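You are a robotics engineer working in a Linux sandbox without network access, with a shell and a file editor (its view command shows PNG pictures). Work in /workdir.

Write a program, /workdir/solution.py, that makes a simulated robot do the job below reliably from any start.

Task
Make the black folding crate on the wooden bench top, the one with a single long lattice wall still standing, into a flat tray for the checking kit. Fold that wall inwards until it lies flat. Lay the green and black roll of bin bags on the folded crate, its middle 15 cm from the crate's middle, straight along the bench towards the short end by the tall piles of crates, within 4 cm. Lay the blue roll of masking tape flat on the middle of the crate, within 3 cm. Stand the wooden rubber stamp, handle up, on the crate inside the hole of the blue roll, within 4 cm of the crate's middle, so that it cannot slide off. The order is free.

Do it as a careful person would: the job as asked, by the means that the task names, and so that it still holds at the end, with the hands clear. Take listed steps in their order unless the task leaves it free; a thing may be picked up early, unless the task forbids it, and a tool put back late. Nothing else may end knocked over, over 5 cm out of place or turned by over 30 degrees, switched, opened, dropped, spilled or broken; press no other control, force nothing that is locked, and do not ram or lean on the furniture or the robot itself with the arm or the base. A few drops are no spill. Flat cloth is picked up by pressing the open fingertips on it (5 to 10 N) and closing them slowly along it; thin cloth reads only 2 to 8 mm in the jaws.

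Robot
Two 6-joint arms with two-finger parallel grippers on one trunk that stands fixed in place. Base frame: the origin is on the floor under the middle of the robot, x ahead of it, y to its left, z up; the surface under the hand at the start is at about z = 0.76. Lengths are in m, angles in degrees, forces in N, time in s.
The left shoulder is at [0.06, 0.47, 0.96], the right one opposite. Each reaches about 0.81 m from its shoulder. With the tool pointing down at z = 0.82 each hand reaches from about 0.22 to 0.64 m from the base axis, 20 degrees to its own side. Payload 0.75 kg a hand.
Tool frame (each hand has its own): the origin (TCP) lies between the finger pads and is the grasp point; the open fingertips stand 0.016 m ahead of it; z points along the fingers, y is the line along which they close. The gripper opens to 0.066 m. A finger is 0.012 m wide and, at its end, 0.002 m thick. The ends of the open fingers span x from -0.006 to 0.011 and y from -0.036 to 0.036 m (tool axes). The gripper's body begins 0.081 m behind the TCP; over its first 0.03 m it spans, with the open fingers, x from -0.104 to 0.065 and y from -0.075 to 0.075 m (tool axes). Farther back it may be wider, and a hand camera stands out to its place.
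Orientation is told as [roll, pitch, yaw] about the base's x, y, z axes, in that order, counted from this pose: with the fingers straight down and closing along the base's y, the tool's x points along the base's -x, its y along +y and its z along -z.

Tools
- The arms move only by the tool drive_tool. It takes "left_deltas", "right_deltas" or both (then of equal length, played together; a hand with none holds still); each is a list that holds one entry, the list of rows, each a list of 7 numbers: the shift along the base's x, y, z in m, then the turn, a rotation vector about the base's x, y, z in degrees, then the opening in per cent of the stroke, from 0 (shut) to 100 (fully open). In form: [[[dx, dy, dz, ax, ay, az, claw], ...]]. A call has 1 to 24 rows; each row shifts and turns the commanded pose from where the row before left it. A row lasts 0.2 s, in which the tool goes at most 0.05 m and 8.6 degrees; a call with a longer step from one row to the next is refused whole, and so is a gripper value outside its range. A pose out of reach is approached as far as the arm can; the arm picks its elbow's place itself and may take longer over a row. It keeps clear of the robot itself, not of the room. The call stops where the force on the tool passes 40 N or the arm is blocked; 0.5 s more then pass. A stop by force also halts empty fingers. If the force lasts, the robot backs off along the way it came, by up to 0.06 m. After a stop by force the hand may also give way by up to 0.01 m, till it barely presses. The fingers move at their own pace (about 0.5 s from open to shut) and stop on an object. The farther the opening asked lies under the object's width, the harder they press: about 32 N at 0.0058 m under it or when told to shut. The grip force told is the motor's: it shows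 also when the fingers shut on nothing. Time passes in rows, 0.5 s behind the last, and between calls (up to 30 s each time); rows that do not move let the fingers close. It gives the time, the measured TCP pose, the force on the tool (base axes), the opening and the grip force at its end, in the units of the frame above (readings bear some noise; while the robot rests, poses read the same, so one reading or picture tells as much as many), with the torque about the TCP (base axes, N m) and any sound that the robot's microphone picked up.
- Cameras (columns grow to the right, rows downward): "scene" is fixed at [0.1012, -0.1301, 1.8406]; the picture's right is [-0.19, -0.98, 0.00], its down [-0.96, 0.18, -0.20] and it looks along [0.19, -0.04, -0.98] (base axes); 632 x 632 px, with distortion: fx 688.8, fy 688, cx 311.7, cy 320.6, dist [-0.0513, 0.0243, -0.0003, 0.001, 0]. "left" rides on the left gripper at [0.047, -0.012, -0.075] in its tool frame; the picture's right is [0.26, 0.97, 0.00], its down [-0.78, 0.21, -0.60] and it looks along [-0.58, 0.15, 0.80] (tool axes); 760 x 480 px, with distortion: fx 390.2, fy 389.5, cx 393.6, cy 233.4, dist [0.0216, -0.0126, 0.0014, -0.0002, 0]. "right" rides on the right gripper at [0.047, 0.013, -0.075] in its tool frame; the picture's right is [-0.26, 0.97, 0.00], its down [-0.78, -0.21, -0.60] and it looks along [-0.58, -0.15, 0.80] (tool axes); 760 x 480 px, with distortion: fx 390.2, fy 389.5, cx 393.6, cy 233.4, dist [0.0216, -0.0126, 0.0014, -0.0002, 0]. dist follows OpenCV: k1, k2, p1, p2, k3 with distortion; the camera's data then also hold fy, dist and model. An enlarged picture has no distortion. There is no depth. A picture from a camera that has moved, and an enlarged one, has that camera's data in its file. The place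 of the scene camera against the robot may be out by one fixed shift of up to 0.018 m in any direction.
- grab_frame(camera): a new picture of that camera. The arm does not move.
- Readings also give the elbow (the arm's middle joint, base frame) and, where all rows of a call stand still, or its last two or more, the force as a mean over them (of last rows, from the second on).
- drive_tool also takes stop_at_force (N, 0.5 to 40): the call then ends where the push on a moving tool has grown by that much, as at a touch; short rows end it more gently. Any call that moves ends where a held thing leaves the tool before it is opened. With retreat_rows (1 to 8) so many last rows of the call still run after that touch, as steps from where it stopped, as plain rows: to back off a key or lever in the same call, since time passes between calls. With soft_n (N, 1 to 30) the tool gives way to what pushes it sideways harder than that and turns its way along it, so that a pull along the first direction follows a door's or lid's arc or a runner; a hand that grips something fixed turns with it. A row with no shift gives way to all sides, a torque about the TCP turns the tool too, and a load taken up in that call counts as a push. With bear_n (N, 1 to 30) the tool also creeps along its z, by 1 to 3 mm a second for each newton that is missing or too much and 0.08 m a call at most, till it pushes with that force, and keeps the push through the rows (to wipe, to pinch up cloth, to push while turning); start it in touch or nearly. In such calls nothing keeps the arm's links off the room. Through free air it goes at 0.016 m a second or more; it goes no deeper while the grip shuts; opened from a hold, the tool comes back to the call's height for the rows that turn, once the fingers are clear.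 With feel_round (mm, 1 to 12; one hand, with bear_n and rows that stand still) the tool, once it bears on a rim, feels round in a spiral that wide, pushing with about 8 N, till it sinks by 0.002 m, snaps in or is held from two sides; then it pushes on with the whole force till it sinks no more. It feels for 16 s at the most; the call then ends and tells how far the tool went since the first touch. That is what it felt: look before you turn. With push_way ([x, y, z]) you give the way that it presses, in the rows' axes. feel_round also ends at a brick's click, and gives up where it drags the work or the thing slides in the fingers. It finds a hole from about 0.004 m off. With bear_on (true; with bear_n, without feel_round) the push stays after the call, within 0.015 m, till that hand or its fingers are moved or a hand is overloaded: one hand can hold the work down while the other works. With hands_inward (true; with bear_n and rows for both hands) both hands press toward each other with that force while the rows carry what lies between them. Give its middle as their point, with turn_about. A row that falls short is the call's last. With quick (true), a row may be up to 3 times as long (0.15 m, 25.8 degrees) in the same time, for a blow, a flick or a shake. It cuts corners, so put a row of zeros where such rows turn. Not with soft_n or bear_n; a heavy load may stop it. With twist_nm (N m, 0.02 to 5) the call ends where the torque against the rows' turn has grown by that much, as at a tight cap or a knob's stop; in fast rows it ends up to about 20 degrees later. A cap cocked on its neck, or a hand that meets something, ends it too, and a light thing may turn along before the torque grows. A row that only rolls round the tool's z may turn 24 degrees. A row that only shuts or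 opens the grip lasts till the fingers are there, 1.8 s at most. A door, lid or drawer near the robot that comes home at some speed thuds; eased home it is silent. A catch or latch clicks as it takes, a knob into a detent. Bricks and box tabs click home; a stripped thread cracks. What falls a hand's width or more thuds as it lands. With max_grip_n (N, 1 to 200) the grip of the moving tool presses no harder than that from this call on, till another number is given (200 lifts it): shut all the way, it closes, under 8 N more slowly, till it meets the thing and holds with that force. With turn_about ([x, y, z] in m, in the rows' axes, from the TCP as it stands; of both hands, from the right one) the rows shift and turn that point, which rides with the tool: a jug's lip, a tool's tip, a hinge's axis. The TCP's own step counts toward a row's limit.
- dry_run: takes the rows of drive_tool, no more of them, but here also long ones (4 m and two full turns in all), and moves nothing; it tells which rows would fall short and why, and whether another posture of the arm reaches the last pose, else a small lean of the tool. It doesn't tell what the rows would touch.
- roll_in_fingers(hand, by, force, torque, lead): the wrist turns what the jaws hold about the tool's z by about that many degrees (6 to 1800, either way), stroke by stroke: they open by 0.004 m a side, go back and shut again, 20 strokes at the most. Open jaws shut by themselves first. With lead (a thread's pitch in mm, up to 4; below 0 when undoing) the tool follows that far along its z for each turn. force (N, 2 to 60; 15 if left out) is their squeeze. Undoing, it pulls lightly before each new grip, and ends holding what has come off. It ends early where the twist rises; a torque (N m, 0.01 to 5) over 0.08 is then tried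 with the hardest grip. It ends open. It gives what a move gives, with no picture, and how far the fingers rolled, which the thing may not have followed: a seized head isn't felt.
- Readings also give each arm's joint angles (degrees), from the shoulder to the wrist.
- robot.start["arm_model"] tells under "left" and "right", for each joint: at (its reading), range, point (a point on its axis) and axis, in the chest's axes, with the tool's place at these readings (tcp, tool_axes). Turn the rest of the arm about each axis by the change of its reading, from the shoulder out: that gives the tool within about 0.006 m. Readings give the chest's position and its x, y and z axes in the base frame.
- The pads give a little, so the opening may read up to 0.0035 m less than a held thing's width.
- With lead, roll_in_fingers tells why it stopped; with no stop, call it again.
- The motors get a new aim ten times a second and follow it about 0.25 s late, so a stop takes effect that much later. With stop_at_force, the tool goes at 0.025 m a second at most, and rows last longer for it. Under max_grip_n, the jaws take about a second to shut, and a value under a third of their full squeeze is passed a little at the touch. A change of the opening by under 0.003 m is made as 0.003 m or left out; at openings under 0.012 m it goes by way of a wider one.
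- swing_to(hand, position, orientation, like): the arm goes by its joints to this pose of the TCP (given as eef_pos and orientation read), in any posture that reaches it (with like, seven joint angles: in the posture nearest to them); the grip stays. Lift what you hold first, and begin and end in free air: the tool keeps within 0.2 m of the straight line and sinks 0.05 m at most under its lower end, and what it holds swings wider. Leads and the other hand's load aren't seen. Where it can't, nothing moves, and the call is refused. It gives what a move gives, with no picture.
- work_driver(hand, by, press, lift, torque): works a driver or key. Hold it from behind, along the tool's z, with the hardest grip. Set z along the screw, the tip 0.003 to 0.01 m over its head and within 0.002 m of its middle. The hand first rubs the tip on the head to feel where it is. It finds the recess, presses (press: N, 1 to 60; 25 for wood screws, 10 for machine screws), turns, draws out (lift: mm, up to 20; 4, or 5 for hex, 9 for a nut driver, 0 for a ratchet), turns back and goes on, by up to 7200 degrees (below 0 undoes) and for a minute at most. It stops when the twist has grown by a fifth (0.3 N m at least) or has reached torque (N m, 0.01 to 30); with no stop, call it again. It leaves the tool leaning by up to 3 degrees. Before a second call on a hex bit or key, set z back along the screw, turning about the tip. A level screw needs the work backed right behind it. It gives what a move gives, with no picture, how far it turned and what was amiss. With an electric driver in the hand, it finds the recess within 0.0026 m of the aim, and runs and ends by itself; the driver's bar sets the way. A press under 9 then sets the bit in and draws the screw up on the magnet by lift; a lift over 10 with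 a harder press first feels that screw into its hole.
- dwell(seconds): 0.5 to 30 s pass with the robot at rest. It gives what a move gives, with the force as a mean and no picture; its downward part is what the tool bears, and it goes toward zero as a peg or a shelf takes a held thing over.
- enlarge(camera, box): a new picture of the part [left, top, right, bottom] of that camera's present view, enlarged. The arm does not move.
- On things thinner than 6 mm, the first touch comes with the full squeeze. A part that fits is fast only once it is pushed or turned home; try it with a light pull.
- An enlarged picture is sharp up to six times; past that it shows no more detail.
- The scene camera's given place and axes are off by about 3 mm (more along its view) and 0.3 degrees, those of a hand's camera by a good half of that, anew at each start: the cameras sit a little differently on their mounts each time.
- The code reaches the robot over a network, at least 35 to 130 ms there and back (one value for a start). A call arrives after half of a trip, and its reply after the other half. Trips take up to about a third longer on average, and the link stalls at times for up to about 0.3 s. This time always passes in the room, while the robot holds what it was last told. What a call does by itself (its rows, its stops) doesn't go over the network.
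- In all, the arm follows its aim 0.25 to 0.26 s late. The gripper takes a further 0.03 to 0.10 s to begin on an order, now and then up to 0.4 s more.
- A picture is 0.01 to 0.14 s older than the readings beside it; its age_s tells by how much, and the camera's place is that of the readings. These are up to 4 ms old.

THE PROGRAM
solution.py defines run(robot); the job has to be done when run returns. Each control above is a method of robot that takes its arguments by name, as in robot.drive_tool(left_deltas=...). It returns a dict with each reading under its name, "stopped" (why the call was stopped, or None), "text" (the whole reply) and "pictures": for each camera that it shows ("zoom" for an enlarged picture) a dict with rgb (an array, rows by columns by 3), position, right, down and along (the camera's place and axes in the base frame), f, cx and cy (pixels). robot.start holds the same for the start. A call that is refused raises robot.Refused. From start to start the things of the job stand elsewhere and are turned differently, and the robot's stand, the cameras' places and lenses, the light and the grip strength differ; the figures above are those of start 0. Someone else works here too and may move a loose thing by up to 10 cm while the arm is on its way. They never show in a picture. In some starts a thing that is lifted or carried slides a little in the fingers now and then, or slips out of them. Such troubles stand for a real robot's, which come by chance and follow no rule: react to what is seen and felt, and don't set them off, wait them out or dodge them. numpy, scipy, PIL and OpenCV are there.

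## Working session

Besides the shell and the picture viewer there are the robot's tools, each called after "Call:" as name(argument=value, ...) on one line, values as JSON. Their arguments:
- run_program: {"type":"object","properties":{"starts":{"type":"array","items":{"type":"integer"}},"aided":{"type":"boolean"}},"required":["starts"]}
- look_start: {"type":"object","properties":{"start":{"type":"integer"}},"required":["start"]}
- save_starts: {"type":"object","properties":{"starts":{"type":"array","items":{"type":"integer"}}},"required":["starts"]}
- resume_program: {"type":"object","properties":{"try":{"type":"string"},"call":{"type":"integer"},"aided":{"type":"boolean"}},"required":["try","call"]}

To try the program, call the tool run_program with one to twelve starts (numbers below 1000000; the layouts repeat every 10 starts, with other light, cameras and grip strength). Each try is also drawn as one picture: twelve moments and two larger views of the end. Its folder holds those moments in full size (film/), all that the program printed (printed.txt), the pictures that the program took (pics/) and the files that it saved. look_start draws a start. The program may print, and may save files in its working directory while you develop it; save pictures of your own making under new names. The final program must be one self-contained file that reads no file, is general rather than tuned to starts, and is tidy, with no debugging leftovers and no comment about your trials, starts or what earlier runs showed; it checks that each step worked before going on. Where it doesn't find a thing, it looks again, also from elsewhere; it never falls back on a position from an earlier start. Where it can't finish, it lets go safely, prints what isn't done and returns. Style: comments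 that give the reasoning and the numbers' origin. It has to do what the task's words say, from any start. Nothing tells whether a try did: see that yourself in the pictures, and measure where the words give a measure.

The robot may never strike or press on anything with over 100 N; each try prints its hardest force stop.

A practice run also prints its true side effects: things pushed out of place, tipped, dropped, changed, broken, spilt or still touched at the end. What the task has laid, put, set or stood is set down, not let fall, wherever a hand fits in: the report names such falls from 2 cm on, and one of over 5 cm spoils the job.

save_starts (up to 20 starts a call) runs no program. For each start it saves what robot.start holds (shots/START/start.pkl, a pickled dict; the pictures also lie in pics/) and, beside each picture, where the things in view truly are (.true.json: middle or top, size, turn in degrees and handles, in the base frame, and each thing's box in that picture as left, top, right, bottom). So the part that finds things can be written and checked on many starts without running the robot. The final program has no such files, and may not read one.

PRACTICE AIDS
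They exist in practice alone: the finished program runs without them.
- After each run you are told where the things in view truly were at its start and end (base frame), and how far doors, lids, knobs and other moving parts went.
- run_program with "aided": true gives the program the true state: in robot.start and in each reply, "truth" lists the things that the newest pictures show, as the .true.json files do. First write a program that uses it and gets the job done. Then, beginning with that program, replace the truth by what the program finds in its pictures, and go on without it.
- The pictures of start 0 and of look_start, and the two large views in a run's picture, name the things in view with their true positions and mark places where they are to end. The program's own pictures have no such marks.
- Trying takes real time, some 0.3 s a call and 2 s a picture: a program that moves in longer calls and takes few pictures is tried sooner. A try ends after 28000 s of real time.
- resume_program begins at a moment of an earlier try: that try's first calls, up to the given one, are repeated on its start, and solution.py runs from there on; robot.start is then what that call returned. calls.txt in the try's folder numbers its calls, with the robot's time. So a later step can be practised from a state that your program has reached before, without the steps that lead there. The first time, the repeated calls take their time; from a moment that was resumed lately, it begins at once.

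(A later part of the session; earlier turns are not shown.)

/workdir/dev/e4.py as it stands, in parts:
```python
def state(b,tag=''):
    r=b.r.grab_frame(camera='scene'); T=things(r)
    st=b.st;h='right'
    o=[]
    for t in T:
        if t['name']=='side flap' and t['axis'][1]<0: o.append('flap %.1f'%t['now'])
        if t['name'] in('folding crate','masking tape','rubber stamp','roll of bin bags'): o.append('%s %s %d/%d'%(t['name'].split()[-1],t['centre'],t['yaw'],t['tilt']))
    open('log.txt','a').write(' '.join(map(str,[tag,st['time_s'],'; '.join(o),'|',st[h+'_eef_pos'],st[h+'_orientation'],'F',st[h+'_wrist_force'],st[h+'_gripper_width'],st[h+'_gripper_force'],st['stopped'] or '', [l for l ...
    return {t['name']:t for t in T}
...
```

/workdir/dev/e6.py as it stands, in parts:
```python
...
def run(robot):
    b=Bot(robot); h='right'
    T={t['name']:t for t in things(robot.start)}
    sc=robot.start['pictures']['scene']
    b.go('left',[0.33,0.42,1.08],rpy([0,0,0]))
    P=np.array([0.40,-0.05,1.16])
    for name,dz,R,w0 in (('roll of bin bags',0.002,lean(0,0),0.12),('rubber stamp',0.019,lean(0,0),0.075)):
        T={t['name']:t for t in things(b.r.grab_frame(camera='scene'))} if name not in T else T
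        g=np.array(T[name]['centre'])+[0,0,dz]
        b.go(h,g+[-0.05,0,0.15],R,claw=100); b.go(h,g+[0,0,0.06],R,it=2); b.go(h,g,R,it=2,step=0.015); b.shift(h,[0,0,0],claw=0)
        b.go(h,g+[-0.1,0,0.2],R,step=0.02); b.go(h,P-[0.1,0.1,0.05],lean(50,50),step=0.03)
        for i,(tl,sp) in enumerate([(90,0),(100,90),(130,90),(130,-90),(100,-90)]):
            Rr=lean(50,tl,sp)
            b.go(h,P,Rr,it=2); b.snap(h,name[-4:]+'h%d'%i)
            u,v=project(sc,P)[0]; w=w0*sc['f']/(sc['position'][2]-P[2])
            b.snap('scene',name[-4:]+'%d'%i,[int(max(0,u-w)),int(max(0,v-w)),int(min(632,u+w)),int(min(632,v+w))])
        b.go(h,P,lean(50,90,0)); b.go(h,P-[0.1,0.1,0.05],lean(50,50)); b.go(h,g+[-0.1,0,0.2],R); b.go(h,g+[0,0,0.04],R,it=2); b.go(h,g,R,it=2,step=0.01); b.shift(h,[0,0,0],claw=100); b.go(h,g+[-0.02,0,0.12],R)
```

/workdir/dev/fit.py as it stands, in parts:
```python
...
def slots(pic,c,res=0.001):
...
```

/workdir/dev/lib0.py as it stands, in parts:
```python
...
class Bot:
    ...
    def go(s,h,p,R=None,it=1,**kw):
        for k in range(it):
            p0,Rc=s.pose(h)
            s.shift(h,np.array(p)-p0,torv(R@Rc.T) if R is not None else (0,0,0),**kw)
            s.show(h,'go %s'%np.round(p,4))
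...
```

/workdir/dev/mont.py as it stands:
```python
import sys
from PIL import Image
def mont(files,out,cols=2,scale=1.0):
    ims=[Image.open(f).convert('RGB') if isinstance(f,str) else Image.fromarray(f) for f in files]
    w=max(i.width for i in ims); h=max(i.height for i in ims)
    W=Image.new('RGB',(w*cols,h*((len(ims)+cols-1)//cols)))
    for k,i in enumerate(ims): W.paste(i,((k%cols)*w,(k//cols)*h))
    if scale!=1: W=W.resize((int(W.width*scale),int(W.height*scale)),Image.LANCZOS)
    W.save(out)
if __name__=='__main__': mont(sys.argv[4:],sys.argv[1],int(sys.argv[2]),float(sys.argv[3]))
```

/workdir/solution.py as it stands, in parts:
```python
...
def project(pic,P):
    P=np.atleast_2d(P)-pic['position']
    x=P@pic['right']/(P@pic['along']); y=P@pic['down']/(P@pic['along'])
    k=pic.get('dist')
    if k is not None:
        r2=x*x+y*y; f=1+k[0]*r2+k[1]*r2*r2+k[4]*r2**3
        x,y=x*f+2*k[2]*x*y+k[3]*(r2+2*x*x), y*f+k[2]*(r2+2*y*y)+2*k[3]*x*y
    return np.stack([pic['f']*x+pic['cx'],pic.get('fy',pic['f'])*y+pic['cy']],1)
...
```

View /workdir/pics/a.png

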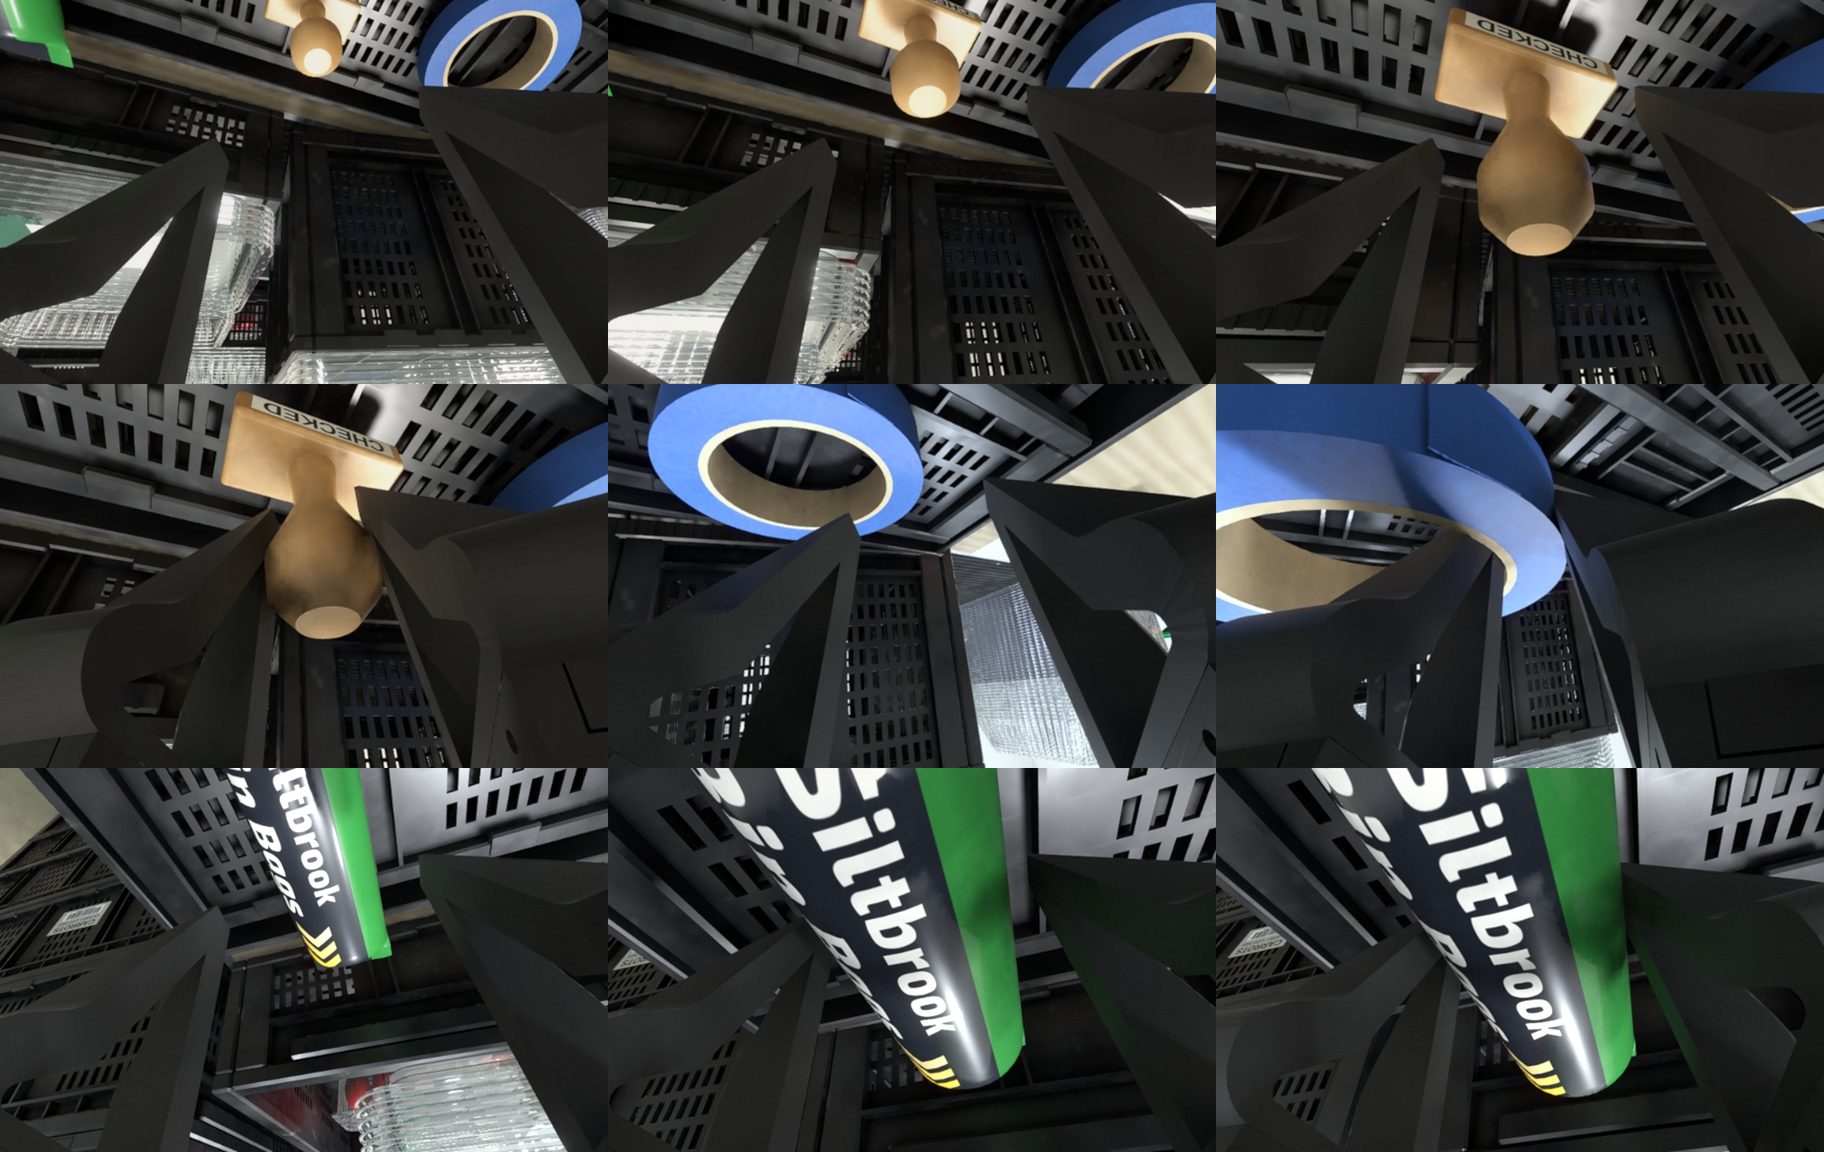

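```bash
mkdir -p /workdir/src; cd /workdir
cat > src/1_head.py <<'E'
"""Fold the crate's standing wall and lay the checking kit on the folded crate.

All planning is done in the crate's frame: origin on the bench under the
crate's middle, x across the bench away from the robot, y along the bench to
the robot's left, z up. Lengths are in m, angles in degrees, forces in N.

The slots in the crate's long walls serve as a ruler: they place the scene
camera against the crate, and they show how far each hand truly is from its
readings. The three things are found by fitting their shapes to their colours.
The program then looks, moves one thing and looks again until all is in place,
so a thing that was moved or has slipped is simply taken once more.
"""
import itertools

import cv2
import numpy as np
from scipy.optimize import least_squares
from scipy.spatial import cKDTree
from scipy.spatial.transform import Rotation


class Trouble(Exception):
    """A step did not go as planned; a new look decides how to go on."""


# ---------------------------------------------------------------- geometry

X, Y, Z = np.eye(3)
inv = np.linalg.inv
norm = np.linalg.norm


def turn(vector):
    """The rotation matrix of a rotation vector in degrees."""
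    return Rotation.from_rotvec(vector, degrees=True).as_matrix()


def pose(position=(0, 0, 0), rotation=np.eye(3)):
    matrix = np.eye(4)
    matrix[:3, :3], matrix[:3, 3] = rotation, position
    return matrix


def apply(matrix, points):
    return points @ matrix[:3, :3].T + matrix[:3, 3]


def about(pivot, rotation, shift=(0, 0, 0)):
    """The motion that turns about a point and then shifts."""
    return pose(pivot - rotation @ pivot + shift, rotation)


def shifted(matrix, shift):
    return pose(shift) @ matrix


def difference(start, end):
    """Shift and rotation vector that lead from one pose to another."""
    rotation = Rotation.from_matrix(end[:3, :3] @ start[:3, :3].T)
    return end[:3, 3] - start[:3, 3], rotation.as_rotvec(degrees=True)


def between(start, end, share):
    shift, rotation = difference(start, end)
    return about(start[:3, 3], turn(share * rotation), share * shift) @ start


def tilt(matrix):
    """How far a pose's z axis leans from upright."""
    return np.degrees(np.arccos(np.clip(matrix[2, 2], -1, 1)))


def grid(*axes):
    return np.array(list(itertools.product(*axes)), float)


def spaced(low, high, step):
    """Values from low to high, both included, at most a step apart."""
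    return np.linspace(low, high, int(np.ceil(abs(high - low) / step - 1e-9)) + 1)


E
cat > src/2_crate.py <<'E'
# --------------------------------------------------------------- the crate

# The crate is a 0.6 x 0.4 m Euro crate; the finer sizes were measured on it.
# Its long walls do not meet when they lie flat: a gap runs between them, down
# to the crate's floor, and that is where the stamp comes to stand.
WALL_TOP = 0.042            # upper face of a long wall that lies flat
GAP_FLOOR = 0.008
GAP_HALF_WIDTH = 0.035
HINGE = np.array([-0.177, 0, 0.026])    # of the standing wall, the near one
WALL_LENGTH = 0.142         # from the hinge to the free edge
WALL_THICKNESS = 0.016
NOMINAL_CRATE = pose((0.42, -0.1, 0.76))    # middle of the search on the bench

# Solid boxes, each as its lowest and its highest corner.
FOLDED_CRATE = np.array([
    [(-1, -1, -0.1), (1, 1, 0)],                                # the bench
    [(-0.2, -0.3, 0), (0.2, 0.3, GAP_FLOOR)],
    [(GAP_HALF_WIDTH, -0.3, 0), (0.2, 0.3, WALL_TOP)],          # long walls
    [(-0.2, -0.3, 0), (-GAP_HALF_WIDTH, 0.3, WALL_TOP)],
    [(-0.2, 0.115, 0), (0.2, 0.3, 0.026)],                      # end walls
    [(-0.2, -0.3, 0), (0.2, -0.115, 0.026)]])
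STANDING_WALL = np.array([[(-0.2, -0.3, 0), (HINGE[0], 0.3, HINGE[2] + WALL_LENGTH)]])
# Crates of packaging stand right behind the far rim, higher on the left.
NEIGHBOURS = np.array([[(0.22, -1, 0), (1, 1, 0.2)], [(0.22, 0, 0), (1, 1, 0.32)]])

# Each long wall has four fields of 7 x 4 slots, 6 x 15 mm, in a recessed sheet.
SLOT_HEIGHT = 0.030
FAR_SLOTS = np.array([(0.1162 + 0.0211 * (row - 1.5), field + 0.011 * column, SLOT_HEIGHT)
                      for field in (-0.2193, -0.0731, 0.0731, 0.2193)
                      for column in range(-3, 4) for row in range(4)])
NEAR_SLOTS = FAR_SLOTS * (-1, 1, 1)


def clearance(points, boxes):
    """Each point's distance from the nearest box, negative inside."""
    beyond = np.maximum(boxes[:, 0] - points[:, None], points[:, None] - boxes[:, 1])
    return (norm(np.maximum(beyond, 0), axis=2) + np.minimum(beyond.max(axis=2), 0)).min(axis=1)


class View:
    """A picture freed of distortion, with its camera's pose."""

    def __init__(self, picture):
        self.lens = np.array([[picture['f'], 0, picture['cx']],
                              [0, picture.get('fy', picture['f']), picture['cy']], [0, 0, 1]])
        self.rgb = np.ascontiguousarray(picture['rgb'], np.uint8)
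        if picture.get('dist') is not None:
            self.rgb = cv2.undistort(self.rgb, self.lens, np.array(picture['dist'], float))
        axes = np.column_stack([picture[key] for key in ('right', 'down', 'along')])
        self.pose = pose(picture['position'], Rotation.from_matrix(axes).as_matrix())
        self.covered = np.zeros(self.rgb.shape[:2], np.uint8)   # by the robot itself

    def project(self, points):
        """Pixels of points, and their depths."""
        local = apply(inv(self.pose), points) @ self.lens.T
        return local[:, :2] / np.maximum(local[:, 2:], 0.005), local[:, 2]

    def rays(self, pixels):
        """Directions of pixels in the camera's own axes."""
        return np.column_stack([pixels, np.ones(len(pixels))]) @ inv(self.lens).T

    def lookup(self, image, pixels, outside):
        """An image's values at pixels, with a stand-in beyond its border."""
        column, row = np.round(pixels).astype(int).T
        inside = (column >= 0) & (column < image.shape[1]) & (row >= 0) & (row < image.shape[0])
        values = np.full((len(pixels),) + image.shape[2:], outside, image.dtype)
        values[inside] = image[row[inside], column[inside]]
        return values

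    def cover(self, points):
        """Note that a convex part of the robot hides what lies behind it."""
        hull = cv2.convexHull(self.project(points)[0].astype(np.int32))
        cv2.fillConvexPoly(self.covered, hull, 1)


def on_plane(camera, rays, height):
    """Where a camera's rays meet a level plane."""
    rays = rays @ camera[:3, :3].T
    return camera[:3, 3] + rays * ((height - camera[2, 3]) / rays[:, 2:])


def find_slots(view, margin):
    """Rays to slot-shaped dark spots on and around the crate, and their weights."""
    corner = np.array([-0.2 - margin, -0.3 - margin, SLOT_HEIGHT])
    size = tuple(int(-2000 * value) for value in corner[1::-1])
    # A plan view at 1 mm a pixel, rows along x: there all slots look alike.
    to_picture = view.lens @ inv(view.pose)[:3] @ np.column_stack(
        [(0, 0.001, 0, 0), (0.001, 0, 0, 0), (*corner, 1)])
    flags = cv2.INTER_LINEAR | cv2.WARP_INVERSE_MAP
    # Logarithms make the contrast the same in light and in shadow.
    plan = cv2.warpPerspective(np.log(view.rgb.mean(axis=2, dtype=np.float32) + 8),
                               to_picture, size, flags=flags)
    seen = cv2.warpPerspective(1 - view.covered, to_picture, size, flags=flags)
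    slot, end = cv2.blur(plan, (3, 11)), cv2.blur(plan, (5, 3))
    # A slot is darker than all four bars round it, half a pitch away.
    bars = [(np.roll(image, step, axis) + np.roll(image, step + 1, axis)) / 2
            for image, axis, steps in ((slot, 1, (5, -6)), (end, 0, (10, -11))) for step in steps]
    contrast = cv2.GaussianBlur(np.min(bars, axis=0) - slot, (0, 0), 1)
    contrast *= cv2.erode(seen, np.ones((23, 13), np.uint8))
    peak = (contrast == cv2.dilate(contrast, np.ones((15, 7), np.uint8))) & (contrast > 0.1)
    spots = corner + 0.001 * np.column_stack([*np.nonzero(peak), np.zeros(peak.sum())])
    rays = apply(inv(view.pose), spots)
    best = [k for k in np.argsort(-contrast[peak]) if rays[k, 2] > 0][:300]
    return rays[best], np.minimum(contrast[peak][best] / 0.4, 1)


def register(view, slots, pivot, reach, lifts, yaws, leans=(0,)):
    """Correct a view's pose so that the slots in it fall on the crate's slots.

    The camera may be out by `reach` sideways, and by the given lifts and
    turns about `pivot`. Gives the rays that matched and their slots.
    """
    rays, weights = find_slots(view, reach)
    if len(rays) < 10:
        return rays[:0], slots[:0]
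    # The lattice repeats itself, so a local fit could lock on one slot off.
    # Instead every spot votes for the shifts that would put it on some slot.
    cell = 0.0015
    half = int(reach / cell) + 2
    pair_weights = np.repeat(weights, len(slots))
    guesses = []
    for *rotation, lift in itertools.product(leans, leans, yaws, lifts):
        spots = on_plane(about(pivot, turn(rotation), lift * Z) @ view.pose, rays, SLOT_HEIGHT)
        row, column = (np.clip((slots[:, k] - spots[:, k, None]).ravel() / cell + half + 0.5,
                               0, 2 * half).astype(int) for k in (0, 1))
        votes = np.bincount(row * (2 * half + 1) + column, pair_weights, (2 * half + 1) ** 2)
        votes = votes.reshape(2 * half + 1, -1)[1:-1, 1:-1].astype(np.float32)
        _, count, _, (column, row) = cv2.minMaxLoc(cv2.GaussianBlur(votes, (3, 5), 1, sigmaY=1.4))
        guesses.append((count, (row + 1 - half) * cell, (column + 1 - half) * cell, lift, *rotation))

    def camera(change):
        return about(pivot, turn(change[3:]), change[:3]) @ view.pose

    def spots_at(change):
        return on_plane(camera(change), rays, SLOT_HEIGHT)

    # What is not searched for is held nearly fixed.
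    spread = np.array([reach, reach, max(lifts), max(leans), max(leans), max(yaws)]) + 1e-5
    tree = cKDTree(slots)
    results = []
    for _, *change in sorted(guesses, reverse=True)[:10]:
        for _ in range(3):
            distance, nearest = tree.query(spots_at(change))
            near = distance < 0.004
            change = least_squares(
                lambda x: np.append((spots_at(x) - slots[nearest])[near] / 0.001, x / spread),
                change, loss='soft_l1', x_scale=spread).x
        distance, nearest = tree.query(spots_at(change))
        near = distance < 0.0025
        score = weights @ np.exp(-(distance / 0.002) ** 2)
        results.append((score, camera(change), rays[near], slots[nearest[near]]))
    _, view.pose, rays, slots = max(results, key=lambda result: result[0])
    return rays, slots


E
cat > dev/t1.py <<'E'
import sys,glob,json,pickle,time; sys.path.insert(0,'dev')
exec(''.join(open(f).read() for f in sorted(glob.glob('src/[12]_*.py'))))
np.set_printoptions(precision=1,suppress=True,linewidth=170)
for s in range(20):
    st=pickle.load(open(f'shots/{s}/start.pkl','rb')); v=View(st['pictures']['scene'])
    T=json.load(open(glob.glob(f'shots/{s}/pics/*scene*.true.json')[0])); T=T['things'] if isinstance(T,dict) else T
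    t=[t for t in T if t['name']=='folding crate'][0]; c=np.array(t['centre']); c[2]=0.76
    told=v.pose.copy(); v.pose=inv(NOMINAL_CRATE)@told; t0=time.time()
    r,sl=register(v,FAR_SLOTS,0*Z,0.25,spaced(-.03,.03,.015),spaced(-6,6,0.75))
    C=told@inv(v.pose); d=difference(pose(c),C); print(s,len(r),d[0]*1000,d[1],t['yaw'],'%.1f'%(time.time()-t0))
E
python3 dev/t1.py
```

```text
0 76 [-6.2  2.8  5.1] [-0. -0. -0.] -90.0 0.3
1 85 [10.4 -1.4  7. ] [-0. -0.  0.] -90.0 0.2
2 87 [12.9 -0.6  3.2] [ 0.  -0.   0.4] -90.0 0.2
3 87 [-10.4   8.4   0.7] [ 0.  -0.  -0.1] -90.0 0.2
4 90 [10.6 -4.3  4.5] [-0. -0.  0.] -90.0 0.2
5 87 [10.8  3.7  3.2] [ 0.  -0.   0.1] -90.0 0.2
6 87 [-1.   1.1  8.6] [-0.  -0.   1.2] -89.0 0.2
7 87 [2.6 7.1 1.9] [-0.  -0.   0.1] -90.0 0.2
8 64 [-2.3  5.1  7.7] [ 0.  -0.   0.1] -90.0 0.2
9 87 [-4.7  7.   2.2] [ 0. -0.  0.] -90.0 0.2
10 88 [13.7 -0.3  6.5] [-0.   0.   0.2] -90.0 0.2
11 90 [10.4  2.4 -1.6] [-0.   0.  -0.2] -90.0 0.2
12 80 [-9.8  7.4  5.9] [-0.  -0.   0.6] -90.0 0.2
13 88 [-10.5  -2.2   1.2] [0.  0.  0.2] -90.0 0.2
14 84 [-9.3 -7.5  1.5] [-0.  -0.   0.3] -90.0 0.2
15 87 [-11.1  -2.1   4.2] [-0.  0. -0.] -90.0 0.2
16 89 [-11.9   2.9   7.3] [ 0.  -0.   0.6] -89.0 0.2
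17 90 [5.6 3.7 4.9] [ 0. -0.  0.] -90.0 0.2
18 87 [-5.9  3.3  6.1] [-0.   0.  -0.2] -90.0 0.2
19 88 [ -8.1 -10.4  10.1] [-0.  -0.   0.1] -90.0 0.2
```

```bash
cd /workdir; cat > src/3_things.py <<'E'
# -------------------------------------------------------------- the things

SPACING = 0.002             # between the surface points of a thing's model


def lathe(profile):
    """Points and normals of a (radius, z) outline spun round z, solid on its left."""
    points, normals = [], []
    for start, end in zip(np.array(profile[:-1]), np.array(profile[1:])):
        along = (end - start) / norm(end - start)
        for distance in spaced(0, norm(end - start), SPACING):
            radius, z = start + distance * along
            angles = np.linspace(0, 2 * np.pi, int(2 * np.pi * radius / SPACING) + 1, endpoint=False)
            outwards = np.outer(np.cos(angles), X) + np.outer(np.sin(angles), Y)
            points.append(radius * outwards + z * Z)
            normals.append(along[1] * outwards - along[0] * Z)
    return np.vstack(points), np.vstack(normals)


def block(low, high):
    """Points and normals of a box's six faces."""
    points, normals = [], []
    for axis, (side, corner) in itertools.product(range(3), ((-1, low), (1, high))):
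        face = grid(*([corner[k]] if k == axis else spaced(low[k], high[k], SPACING) for k in range(3)))
        points.append(face)
        normals.append(np.tile(side * np.eye(3)[axis], (len(face), 1)))
    return np.vstack(points), np.vstack(normals)


class Thing:
    """A loose thing: its shape about its own middle, and its pose as last seen."""

    def __init__(self, points, normals, coloured):
        self.points = points
        self.skin, self.normals = points[coloured], normals[coloured]
        self.radius = norm(points, axis=1).max()
        self.pose = None

    def resting_at(self, x, y, rotation, margin=0.0):
        """Its pose when it is lowered onto the crate there, turned like this."""
        points = self.points @ rotation.T + (x, y, 0)
        low, high = FOLDED_CRATE[:, 0, :2] - margin, FOLDED_CRATE[:, 1, :2] + margin
        over = ((points[:, None, :2] >= low) & (points[:, None, :2] <= high)).all(axis=2)
        return pose((x, y, ((over * FOLDED_CRATE[:, 1, 2]).max(axis=1) - points[:, 2]).max()), rotation)


class Tape(Thing):
    """A ring round z: blue paper on a cardboard core."""
    name = 'masking tape'
    OUTER, CORE, HOLE, HALF_HEIGHT = 0.056, 0.0405, 0.038, 0.0125

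    def __init__(self):
        low, high = -self.HALF_HEIGHT, self.HALF_HEIGHT
        paper = lathe([(self.CORE, low), (self.OUTER, low), (self.OUTER, high), (self.CORE, high)])
        core = lathe([(self.HOLE, high), (self.HOLE, low)])
        points, normals = (np.vstack(parts) for parts in zip(paper, core))
        super().__init__(points, normals, np.arange(len(points)) < len(paper[0]))

    @staticmethod
    def colour(red, green, blue):
        return (blue - red > 0.22 * blue + 6) & (blue - green > 0.1 * blue)

    @staticmethod
    def attitudes():
        return [np.eye(3)] + [turn(az * Z) @ turn(lean * Y) for lean in (25, 70) for az in range(0, 360, 90)]


class Stamp(Thing):
    """A block, long along y, with a pear-shaped handle along z."""
    name = 'rubber stamp'
    KNOB = 0.02             # height of the handle's widest part over the middle

    def __init__(self):
        base = block((-0.016, -0.031, -0.039), (0.016, 0.031, -0.019))
        handle = lathe([(0.007, -0.019), (0.007, -0.002), (0.0145, 0.014), (0.0155, 0.022),
                        (0.013, 0.032), (0.0075, 0.039), (0, 0.039)])
        points, normals = (np.vstack(parts) for parts in zip(base, handle))
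        super().__init__(points, normals, points[:, 2] > -0.035)    # the rubber is dark

    @staticmethod
    def colour(red, green, blue):
        # The bench's wood has the same hue, but is less than half as saturated.
        return (red - blue > 0.27 * red + 6) & (green > 0.55 * red) & (red > green)

    @staticmethod
    def attitudes():
        return ([turn(az * Z) for az in range(0, 180, 45)]
                + [turn(az * Z) @ turn(fall) for fall in (45 * Y, 90 * Y, 90 * X) for az in range(0, 360, 45)])


class Bags(Thing):
    """A roll along x with flat ends, green but for a black printed panel on top."""
    name = 'roll of bin bags'

    def __init__(self, p=(0.068,0.084,0.025,0.0265,0.0105,0.027,0.095)):
        x, angle = grid(spaced(-p[6], p[6], SPACING), np.linspace(0, 2 * np.pi, 80, endpoint=False)).T
        width = np.interp(abs(x), (p[0], p[1]), (p[2], p[5]))
        height = np.interp(abs(x), (p[0], p[1]), (p[3], 0.001))
        points = np.column_stack([x, width * np.cos(angle), height * np.sin(angle)])
        normals = np.column_stack([0 * x, height * np.cos(angle), width * np.sin(angle)])
        super().__init__(points, normals / norm(normals, axis=1, keepdims=True),
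                         (points[:, 2] < 0) | (points[:, 1] > p[4]))

    @staticmethod
    def colour(red, green, blue):
        return green - np.maximum(red, blue) > 0.2 * green + 10

    @staticmethod
    def attitudes():
        return [turn(az * Z) @ turn(roll * X) for roll in (0, 60, -60, 180) for az in range(0, 360, 45)]


class Sight:
    """What one view shows of one thing: where its colour is, and where it surely is not."""

    def __init__(self, view, thing, others=()):
        self.view, self.thing = view, thing
        rgb = cv2.GaussianBlur(view.rgb, (0, 0), 0.8).astype(np.float32)
        # Most of any view is the grey-black crate, which gives the colour cast.
        cast = np.median((rgb[::4, ::4] + 5) / (rgb[::4, ::4, 1:2] + 5), axis=(0, 1))
        mask = thing.colour(*np.moveaxis(rgb / np.clip(cast, 0.9, 1.1), 2, 0)).astype(np.uint8)
        mask = cv2.morphologyEx(mask, cv2.MORPH_OPEN, np.ones((3, 3), np.uint8))
        foreign = np.zeros_like(mask)
        for other in others:
            pixels, depth = view.project(apply(other.pose, other.points))
            size = max(2, round(0.003 * view.lens[0, 0] / max(np.median(depth), 0.05)))
            for pixel in pixels[(depth > 0.02) & (abs(pixels).max(axis=1) < 2000)].astype(int).tolist():
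                cv2.circle(foreign, pixel, size, 1, -1)
        # The tape's core is as brown as the stamp.
        self.mask = mask & ~foreign if isinstance(thing, Stamp) else mask
        # Glare and the stamp's white label say nothing either way.
        self.blind = ((view.covered > 0) | (foreign > 0) | (rgb.min(axis=2) > 150)) & (self.mask == 0)
        # Signed distance from the colour's edge in pixels, and its direction.
        distance = (cv2.distanceTransform(1 - self.mask, cv2.DIST_L2, 5)
                    - cv2.distanceTransform(self.mask, cv2.DIST_L2, 5))
        distance = cv2.GaussianBlur(np.clip(distance - 0.5 * np.sign(distance), -999, 999), (0, 0), 1)
        slope = np.dstack(np.gradient(distance)[::-1])
        self.field = np.dstack([distance, slope / (norm(slope, axis=2, keepdims=True) + 1e-6)])
        edge = self.mask > cv2.erode(self.mask, np.ones((3, 3), np.uint8))
        self.edge = np.argwhere(edge)[:, ::-1].astype(float)

    def shown(self, place):
        """The points of the thing's colour that face the camera and that the crate leaves free."""
        points = apply(place, self.thing.skin)
        eye = self.view.pose[:3, 3] - points
        facing = np.einsum('ij,ij->i', self.thing.normals @ place[:3, :3].T, eye) > 0
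        # A ray from down in the gap has to pass between the long walls.
        rise = np.clip((WALL_TOP - 0.003 - points[:, 2]) / eye[:, 2], 0, None)
        walled = (rise > 0) & (abs(points[:, 0]) < 0.1) & (abs(points[:, 0] + rise * eye[:, 0]) > GAP_HALF_WIDTH)
        return points[facing & ~walled]

    def pulls(self, place, reach):
        """How the picture disagrees with a pose: points, directions and distances to go.

        Model points off the colour are drawn in; the colour's edge within
        `reach`, where the model leaves it bare, draws the nearest point out.
        """
        view = self.view
        points = self.shown(place)
        pixels, depth = view.project(points)
        field = view.lookup(self.field, pixels, np.nan)
        inside = ~np.isnan(field[:, 0]) & (depth > 0.02)
        if inside.sum() < 10:
            return np.zeros((0, 3)), np.zeros((0, 3)), np.zeros(0)
        points, pixels, field = points[inside], pixels[inside], field[inside]
        metres = depth[inside] / view.lens[0, 0]
        stray = np.flatnonzero((field[:, 0] > 0) & ~view.lookup(self.blind, pixels, True))
        edge = self.edge[::max(1, round(0.5 * SPACING / np.median(metres)))]
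        gap, nearest = cKDTree(pixels).query(edge, k=4)
        outwards = view.lookup(self.field, edge, 0)[:, 1:]
        short = np.einsum('ikj,ij->ik', edge[:, None] - pixels[nearest], outwards).min(axis=1)
        nearest, gap = nearest[:, 0], gap[:, 0]
        far = gap * metres[nearest] > 1.5 * SPACING
        outwards[far] = (edge - pixels[nearest])[far] / gap[far, None]
        short[far] = gap[far]
        bare = (short > 0) & (gap * metres[nearest] < reach)
        index = np.append(stray, nearest[bare])
        way = np.vstack([-field[stray, 1:], outwards[bare]])
        # A step in the picture is a step across the ray in space.
        way = np.column_stack([way, -np.einsum('ij,ij->i', way, view.rays(pixels[index])[:, :2])])
        return points[index], way @ view.pose[:3, :3].T, np.append(field[stray, 0], short[bare]) * metres[index]

    def misfit(self, place):
        """Share of the thing and of the colour round it that do not cover each other."""
        view = self.view
        pixels, depth = view.project(self.shown(place))
        known = ~view.lookup(self.blind, pixels, True)
        colour = np.argwhere(self.mask[::2, ::2])[:, ::-1] * 2
        if known.sum() < 30 or not len(colour):
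            return 1.0
        metres = np.median(depth[known]) / view.lens[0, 0]
        stray = view.lookup(self.field, pixels[known], 0)[:, 0] * metres > 0.0015
        gap = cKDTree(pixels).query(colour, distance_upper_bound=0.02 / metres)[0] * metres
        bare = gap[np.isfinite(gap)] > 0.002
        return min(1.0, stray.mean() + (bare.mean() if len(bare) else 1))


def support_pulls(thing, place):
    """Pulls that lift a thing out of the crate and draw its nearest points onto it."""
    points = apply(place, thing.points[::3])
    gap = clearance(points, FOLDED_CRATE)
    near = np.argsort(gap)[:max(12, (gap < 0.001).sum())]
    points, gap = points[near], gap[near]
    way = np.column_stack([clearance(points + 1e-4 * axis, FOLDED_CRATE) - gap for axis in np.eye(3)]) / 1e-4
    return points, way, -gap


def fit(sight, place, spread=(0.05, 60), resting=True, scales=(8, 6, 4, 3, 2, 1.5)):
    """Refine a thing's pose from a guess that is good to `spread` (m, degrees).

    Pulls much longer than the current scale (mm) count less and less, so
    shadows and specks of a like colour do not drag the fit.
    """
    guess = place
    stiffness = np.repeat([spread[0], np.radians(spread[1])], 3) ** -2.0
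    damping = np.repeat([0.001, 0.02], 3) ** -2.0
    for scale in np.repeat(scales, 4) / 1000:
        points, ways, lengths = sight.pulls(place, 5 * scale)
        # Neighbouring pulls err alike, so each counts as if good to 4 mm only.
        weights = 0.004 ** -2 / (1 + (lengths / scale) ** 2)
        if resting:
            support = support_pulls(sight.thing, place)
            points, ways, lengths = (np.concatenate(both) for both in zip((points, ways, lengths), support))
            weights = np.append(weights, np.full(len(support[2]), 0.0007 ** -2 / len(support[2])))
        rows = np.hstack([ways, np.cross(points - place[:3, 3], ways)])
        shift, rotation = difference(place, guess)
        step = np.linalg.solve(rows.T * weights @ rows + np.diag(stiffness + damping),
                               rows.T @ (weights * lengths) + stiffness * np.append(shift, np.radians(rotation)))
        place = about(place[:3, 3], turn(np.degrees(step[3:])), step[:3]) @ place
    return place


E
cat > dev/data.py <<'E'
import sys,glob,json,pickle,time,os; sys.path.insert(0,'dev')
from mont import mont
exec(''.join(open(f).read() for f in sorted(glob.glob('src/[1-%s]_*.py'%os.environ.get('N','9')))))
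np.set_printoptions(precision=1,suppress=True,linewidth=170)
L=lambda n: pickle.load(open(f'runs/{n}.pkl','rb'))
def truth(d):
    T={t['name']:t for t in d['truth']}; t=T['folding crate']; c=np.array(t['centre']); c[2]=0.76
    return pose(c),T
def tpose(d,th,C):
    T={t['name']:t for t in d['truth']}
    if th.name not in T: return None
    t=T[th.name]; return inv(C)@pose(t['centre'],turn(Z*(t['yaw']+(0 if isinstance(th,Bags) else 90))))
def draw(s,place,zoom=None):
    im=s.view.rgb.copy()//2+30; im[s.blind]=im[s.blind]//2+np.uint8([0,0,70]); im[s.mask>0]=(120,120,0)
    px,_=s.view.project(s.shown(place))
    for u,v in px[abs(px).max(1)<2000]: cv2.circle(im,(int(u+.5),int(v+.5)),0,(255,255,255),-1)
    if zoom:
        c=px.mean(0); im=cv2.warpAffine(im,np.array([[zoom,0,200-zoom*c[0]],[0,zoom,200-zoom*c[1]]]),(400,400),flags=cv2.INTER_NEAREST)
    return im
def scene(n,slots):
    d=L(n); C,T=truth(d); v=View(d['pic']); told=v.pose.copy(); v.pose=inv(C)@told
    r,_=register(v,slots,0*Z,0.03,spaced(-.016,.016,.008),spaced(-2,2,0.5)); return d,v,C,len(r),inv(told)
E
cat > dev/t2.py <<'E'
exec(open('dev/data.py').read())
things=[Tape(),Stamp(),Bags()]; ims=[]
print([(len(t.points),len(t.skin)) for t in things])
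for s in range(2,10):
  for n in ('up0','end0'):
    d,v,C,k,_=scene(f'006_start{s}/{n}',FAR_SLOTS if n=='up0' else np.r_[FAR_SLOTS,NEAR_SLOTS]); out=[]
    for th in things: th.pose=tpose(d,th,C)
    for th in things:
        t0=time.time(); si=Sight(v,th,[o for o in things if o is not th]); t1=time.time()
        P=fit(si,about(th.pose[:3,3],turn((3,-3,6)),(0.004,-0.004,0.002))@th.pose); a,b=difference(th.pose,P)
        out.append('%s %s %.2f'%(a*1000,np.round(b).astype(int),si.misfit(P)))
        if s in (4,6): ims.append(draw(si,P,2))
    print(s,n,k,' | '.join(out),'%.2f %.2f'%(t1-t0,time.time()-t1))
mont(ims,'pics/a.png',3)
E
python3 dev/t2.py
```

```text
[(6880, 5200), (3588, 2750), (7680, 5184)]
2 up0 92 [-0.5 -2.4  4.2] [4 2 8] 0.00 | [-0.8 -1.8 -0. ] [0 1 0] 0.06 | [-3.  -0.7 -1.1] [1 0 0] 0.02 0.05 0.09
2 end0 209 [-0.3 -0.9  7.4] [ 2 -7  6] 0.01 | [-0.8  0.1 -0. ] [-1 -2  1] 0.01 | [-0.5 -0.5 -0.4] [ 48 -20   1] 0.03 0.05 0.10
3 up0 90 [-0.8 -1.2  4. ] [4 0 7] 0.00 | [-0.9 -0.3 -0. ] [0 0 0] 0.02 | [-1.1  0.1 -1. ] [1 0 0] 0.02 0.05 0.11
3 end0 214 [-0.6 -0.6  3.1] [3 1 6] 0.00 | [-1.2 -0.  -0.1] [-1 -1  1] 0.02 | [-0.   0.2  1. ] [ 0 -2  0] 0.01 0.07 0.12
4 up0 89 [ 0.2 -0.2  8. ] [ 9 -4  6] 0.00 | [-0.9 -0.4 -0. ] [ 0 -1  0] 0.01 | [0.1 0.5 2. ] [-1 -3  0] 0.02 0.07 0.13
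4 end0 224 [ 0.5 -0.2  3.9] [ 2 -5  5] 0.00 | [-1.1 -0.3 -0.1] [ 0 -3  0] 0.01 | [3.  0.5 3.6] [-1 -5  0] 0.01 0.07 0.13
5 up0 88 [-1.  -1.   6.2] [-2 -7  7] 0.01 | [-0.7  0.4 -0. ] [0 1 0] 0.11 | [ 0.   0.6 -1. ] [2 0 0] 0.00 0.07 0.12
5 end0 221 [ 0.1 -0.6  8.5] [ 2 -9  5] 0.01 | [-1.5  0.2 -0. ] [ 0 -2  1] 0.00 | [0.3 0.3 1. ] [ 1 -2  0] 0.01 0.07 0.12
6 up0 88 [ 1.9 -0.7  2.9] [ 0 -3  5] 0.00 | [ 2.2 -0.9 -0. ] [ 0 -1  2] 0.05 | [-3.7 -0.3  3.7] [-2  5 -2] 0.02 0.07 0.14
6 end0 224 [-1.   1.3  2.7] [ 0 -3  7] 0.00 | [ 4.6 -0.5  1.1] [-2 -5 27] 0.18 | [-6.3  1.8  4.8] [-1  6 -2] 0.02 0.07 0.13
7 up0 87 [ 0.3 -0.   9.4] [ 9 -5  5] 0.01 | [-0.9  0.1 -0. ] [ 0 -1  0] 0.01 | [0.2 1.4 2.4] [ 0 -4  1] 0.01 0.07 0.13
7 end0 221 [0.6 0.3 5. ] [ 1 -5  5] 0.01 | [-1.6 -0.2 -0. ] [ 0 -3  1] 0.00 | [2.2 1.3 1.8] [ 0 -3  1] 0.01 0.07 0.12
8 up0 84 [-1.5 -1.1  2.7] [ 2 -3  7] 0.00 | [ 2.  -0.1 -0.1] [ 0 -1 -2] 0.06 | [-0.1 -0.2  1.1] [-1  3  0] 0.01 0.07 0.12
8 end0 221 [-2.2 -1.3  3.7] [ 1 -4  7] 0.00 | [ 3.5 -4.5  6. ] [-12 -14 -20] 0.15 | [-1.9 -0.8  3.2] [-2  4  0] 0.02 0.07 0.12
9 up0 87 [-0.9 -0.6  3.7] [4 0 7] 0.00 | [-0.5 -0.5 -0.1] [ 1  0 -1] 0.08 | [-0.9 -0.4 -1.1] [-1  0  0] 0.02 0.07 0.13
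9 end0 223 [-0.9  0.1  5. ] [ 1 -5  5] 0.01 | [-1.4 -0.4  0. ] [ 0 -1  1] 0.04 | [-0.7  0.1  1. ] [-5 -2  0] 0.01 0.07 0.11
```

View /workdir/pics/a.png

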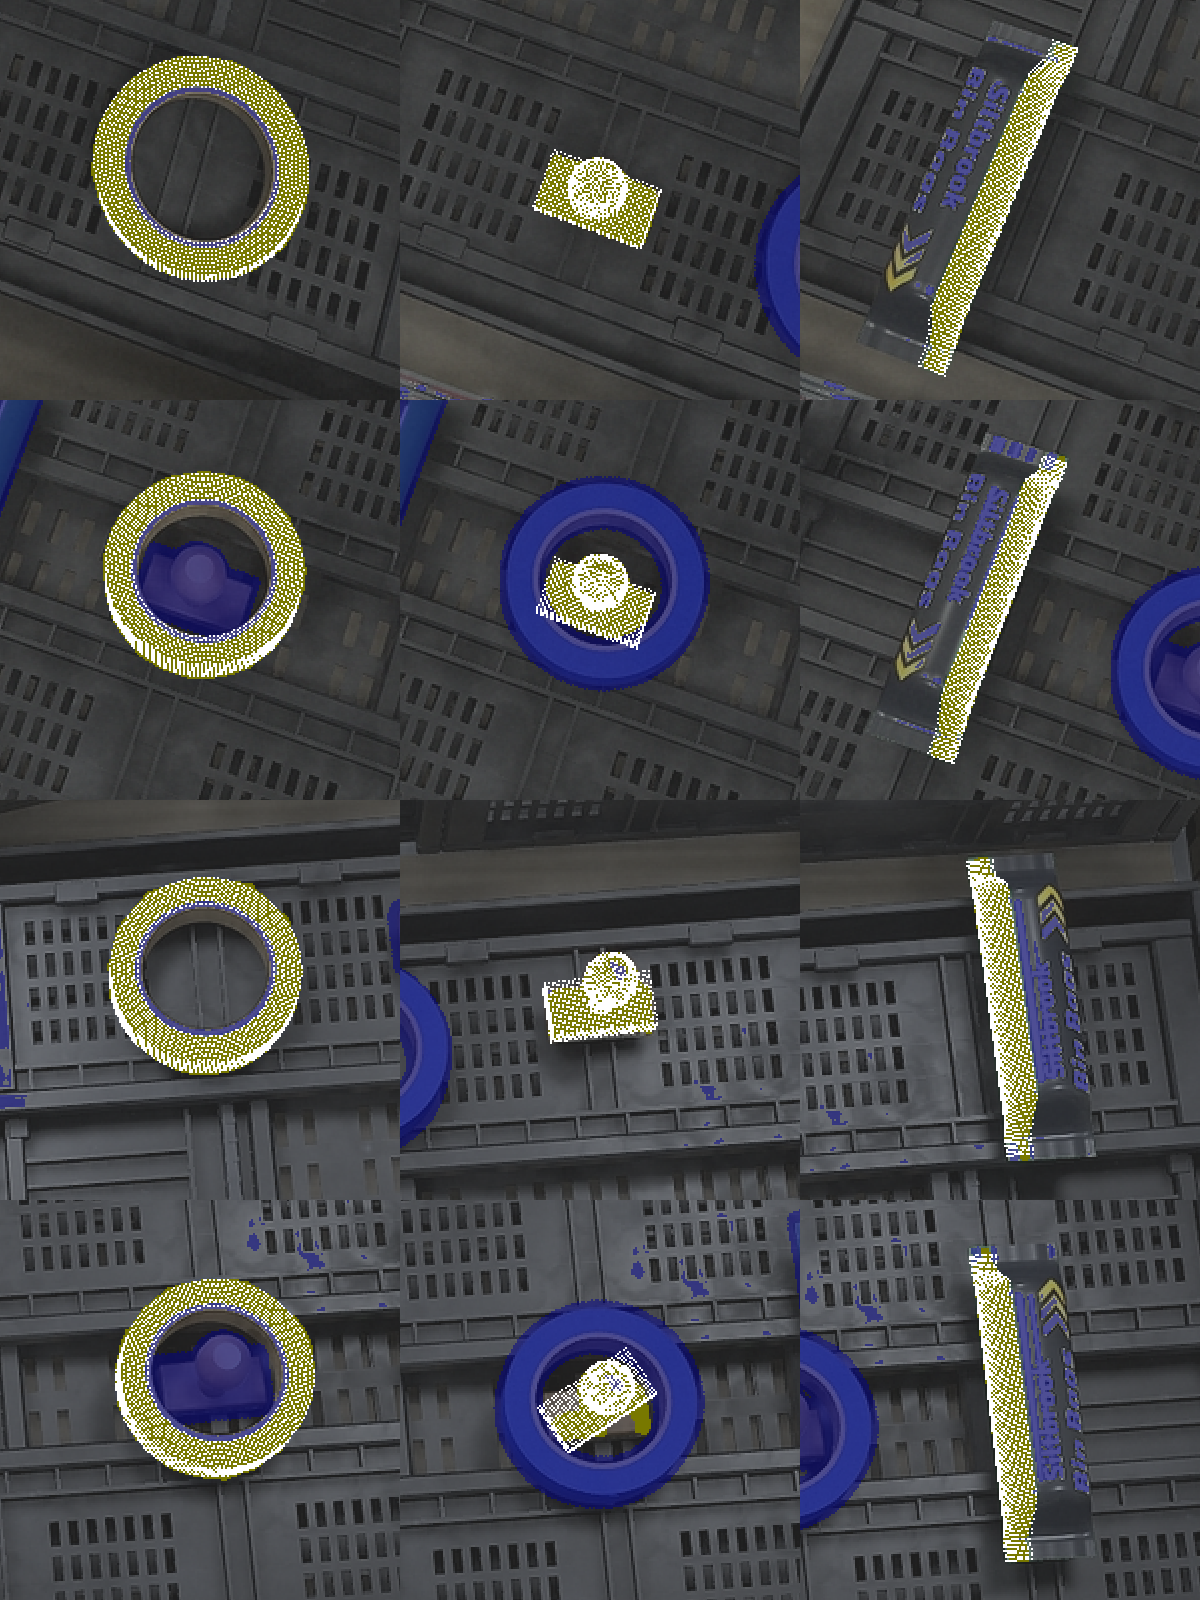

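```bash
cd /workdir; cat > dev/t.py <<'E'
exec(open('dev/data.py').read())
R0=np.diag([-1.,1,-1])
def tool(st,h='right'): return pose(st[h+'_eef_pos'],Rotation.from_euler('xyz',st[h+'_orientation'],degrees=True).as_matrix()@R0)
SEC=[(0.016,-0.005,0.005,0.002),(-0.016,-0.014,0.018,0.016),(-0.05,-0.024,0.031,0.026),(-0.075,-0.02,0.02,0.024)]
ims=[]
for n in ['fing0','fing1','side0','side1','side2','side3']:
    d=L('007_start4/'+n); v=View(d['pic']); T=tool(d['st']); w=d['st']['right_gripper_width']; im=np.clip(v.rgb*1.6,0,255).astype(np.uint8)
    if 'side' in n: T=shifted(T,(0.0106,-0.0043,0.0045))
    for s in (-1,1):
        P=np.array([[(x,s*(w/2+y),z) for x,y in((a,0),(b,0),(b,t),(a,t))] for z,a,b,t in SEC]); px=v.project(apply(T,P.reshape(-1,3)))[0].reshape(-1,4,2).astype(np.int32)
        cv2.polylines(im,list(px),True,(255,0,0)); cv2.polylines(im,list(px.transpose(1,0,2).copy()),False,(255,255,0))
    if 'side' in n:
        for lo,hi in BOX if 'BOX' in dir() else [((-0.04,-0.075,-0.13),(0.03,0.075,-0.081)),((-0.104,-0.022,-0.135),(-0.04,0.022,-0.081)),((0.03,-0.025,-0.11),(0.065,0.025,-0.07))]:
            P=grid(*zip(lo,hi)); px=v.project(apply(T,P))[0].astype(int)
            for i in range(8):
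                for b in(1,2,4):
                    if not i&b: cv2.line(im,tuple(px[i].tolist()),tuple(px[i|b].tolist()),(0,255,255))
    ims.append(im)
mont(ims,'pics/a.png',2,1)
E
python3 dev/t.py
```

```text
(no output)
```

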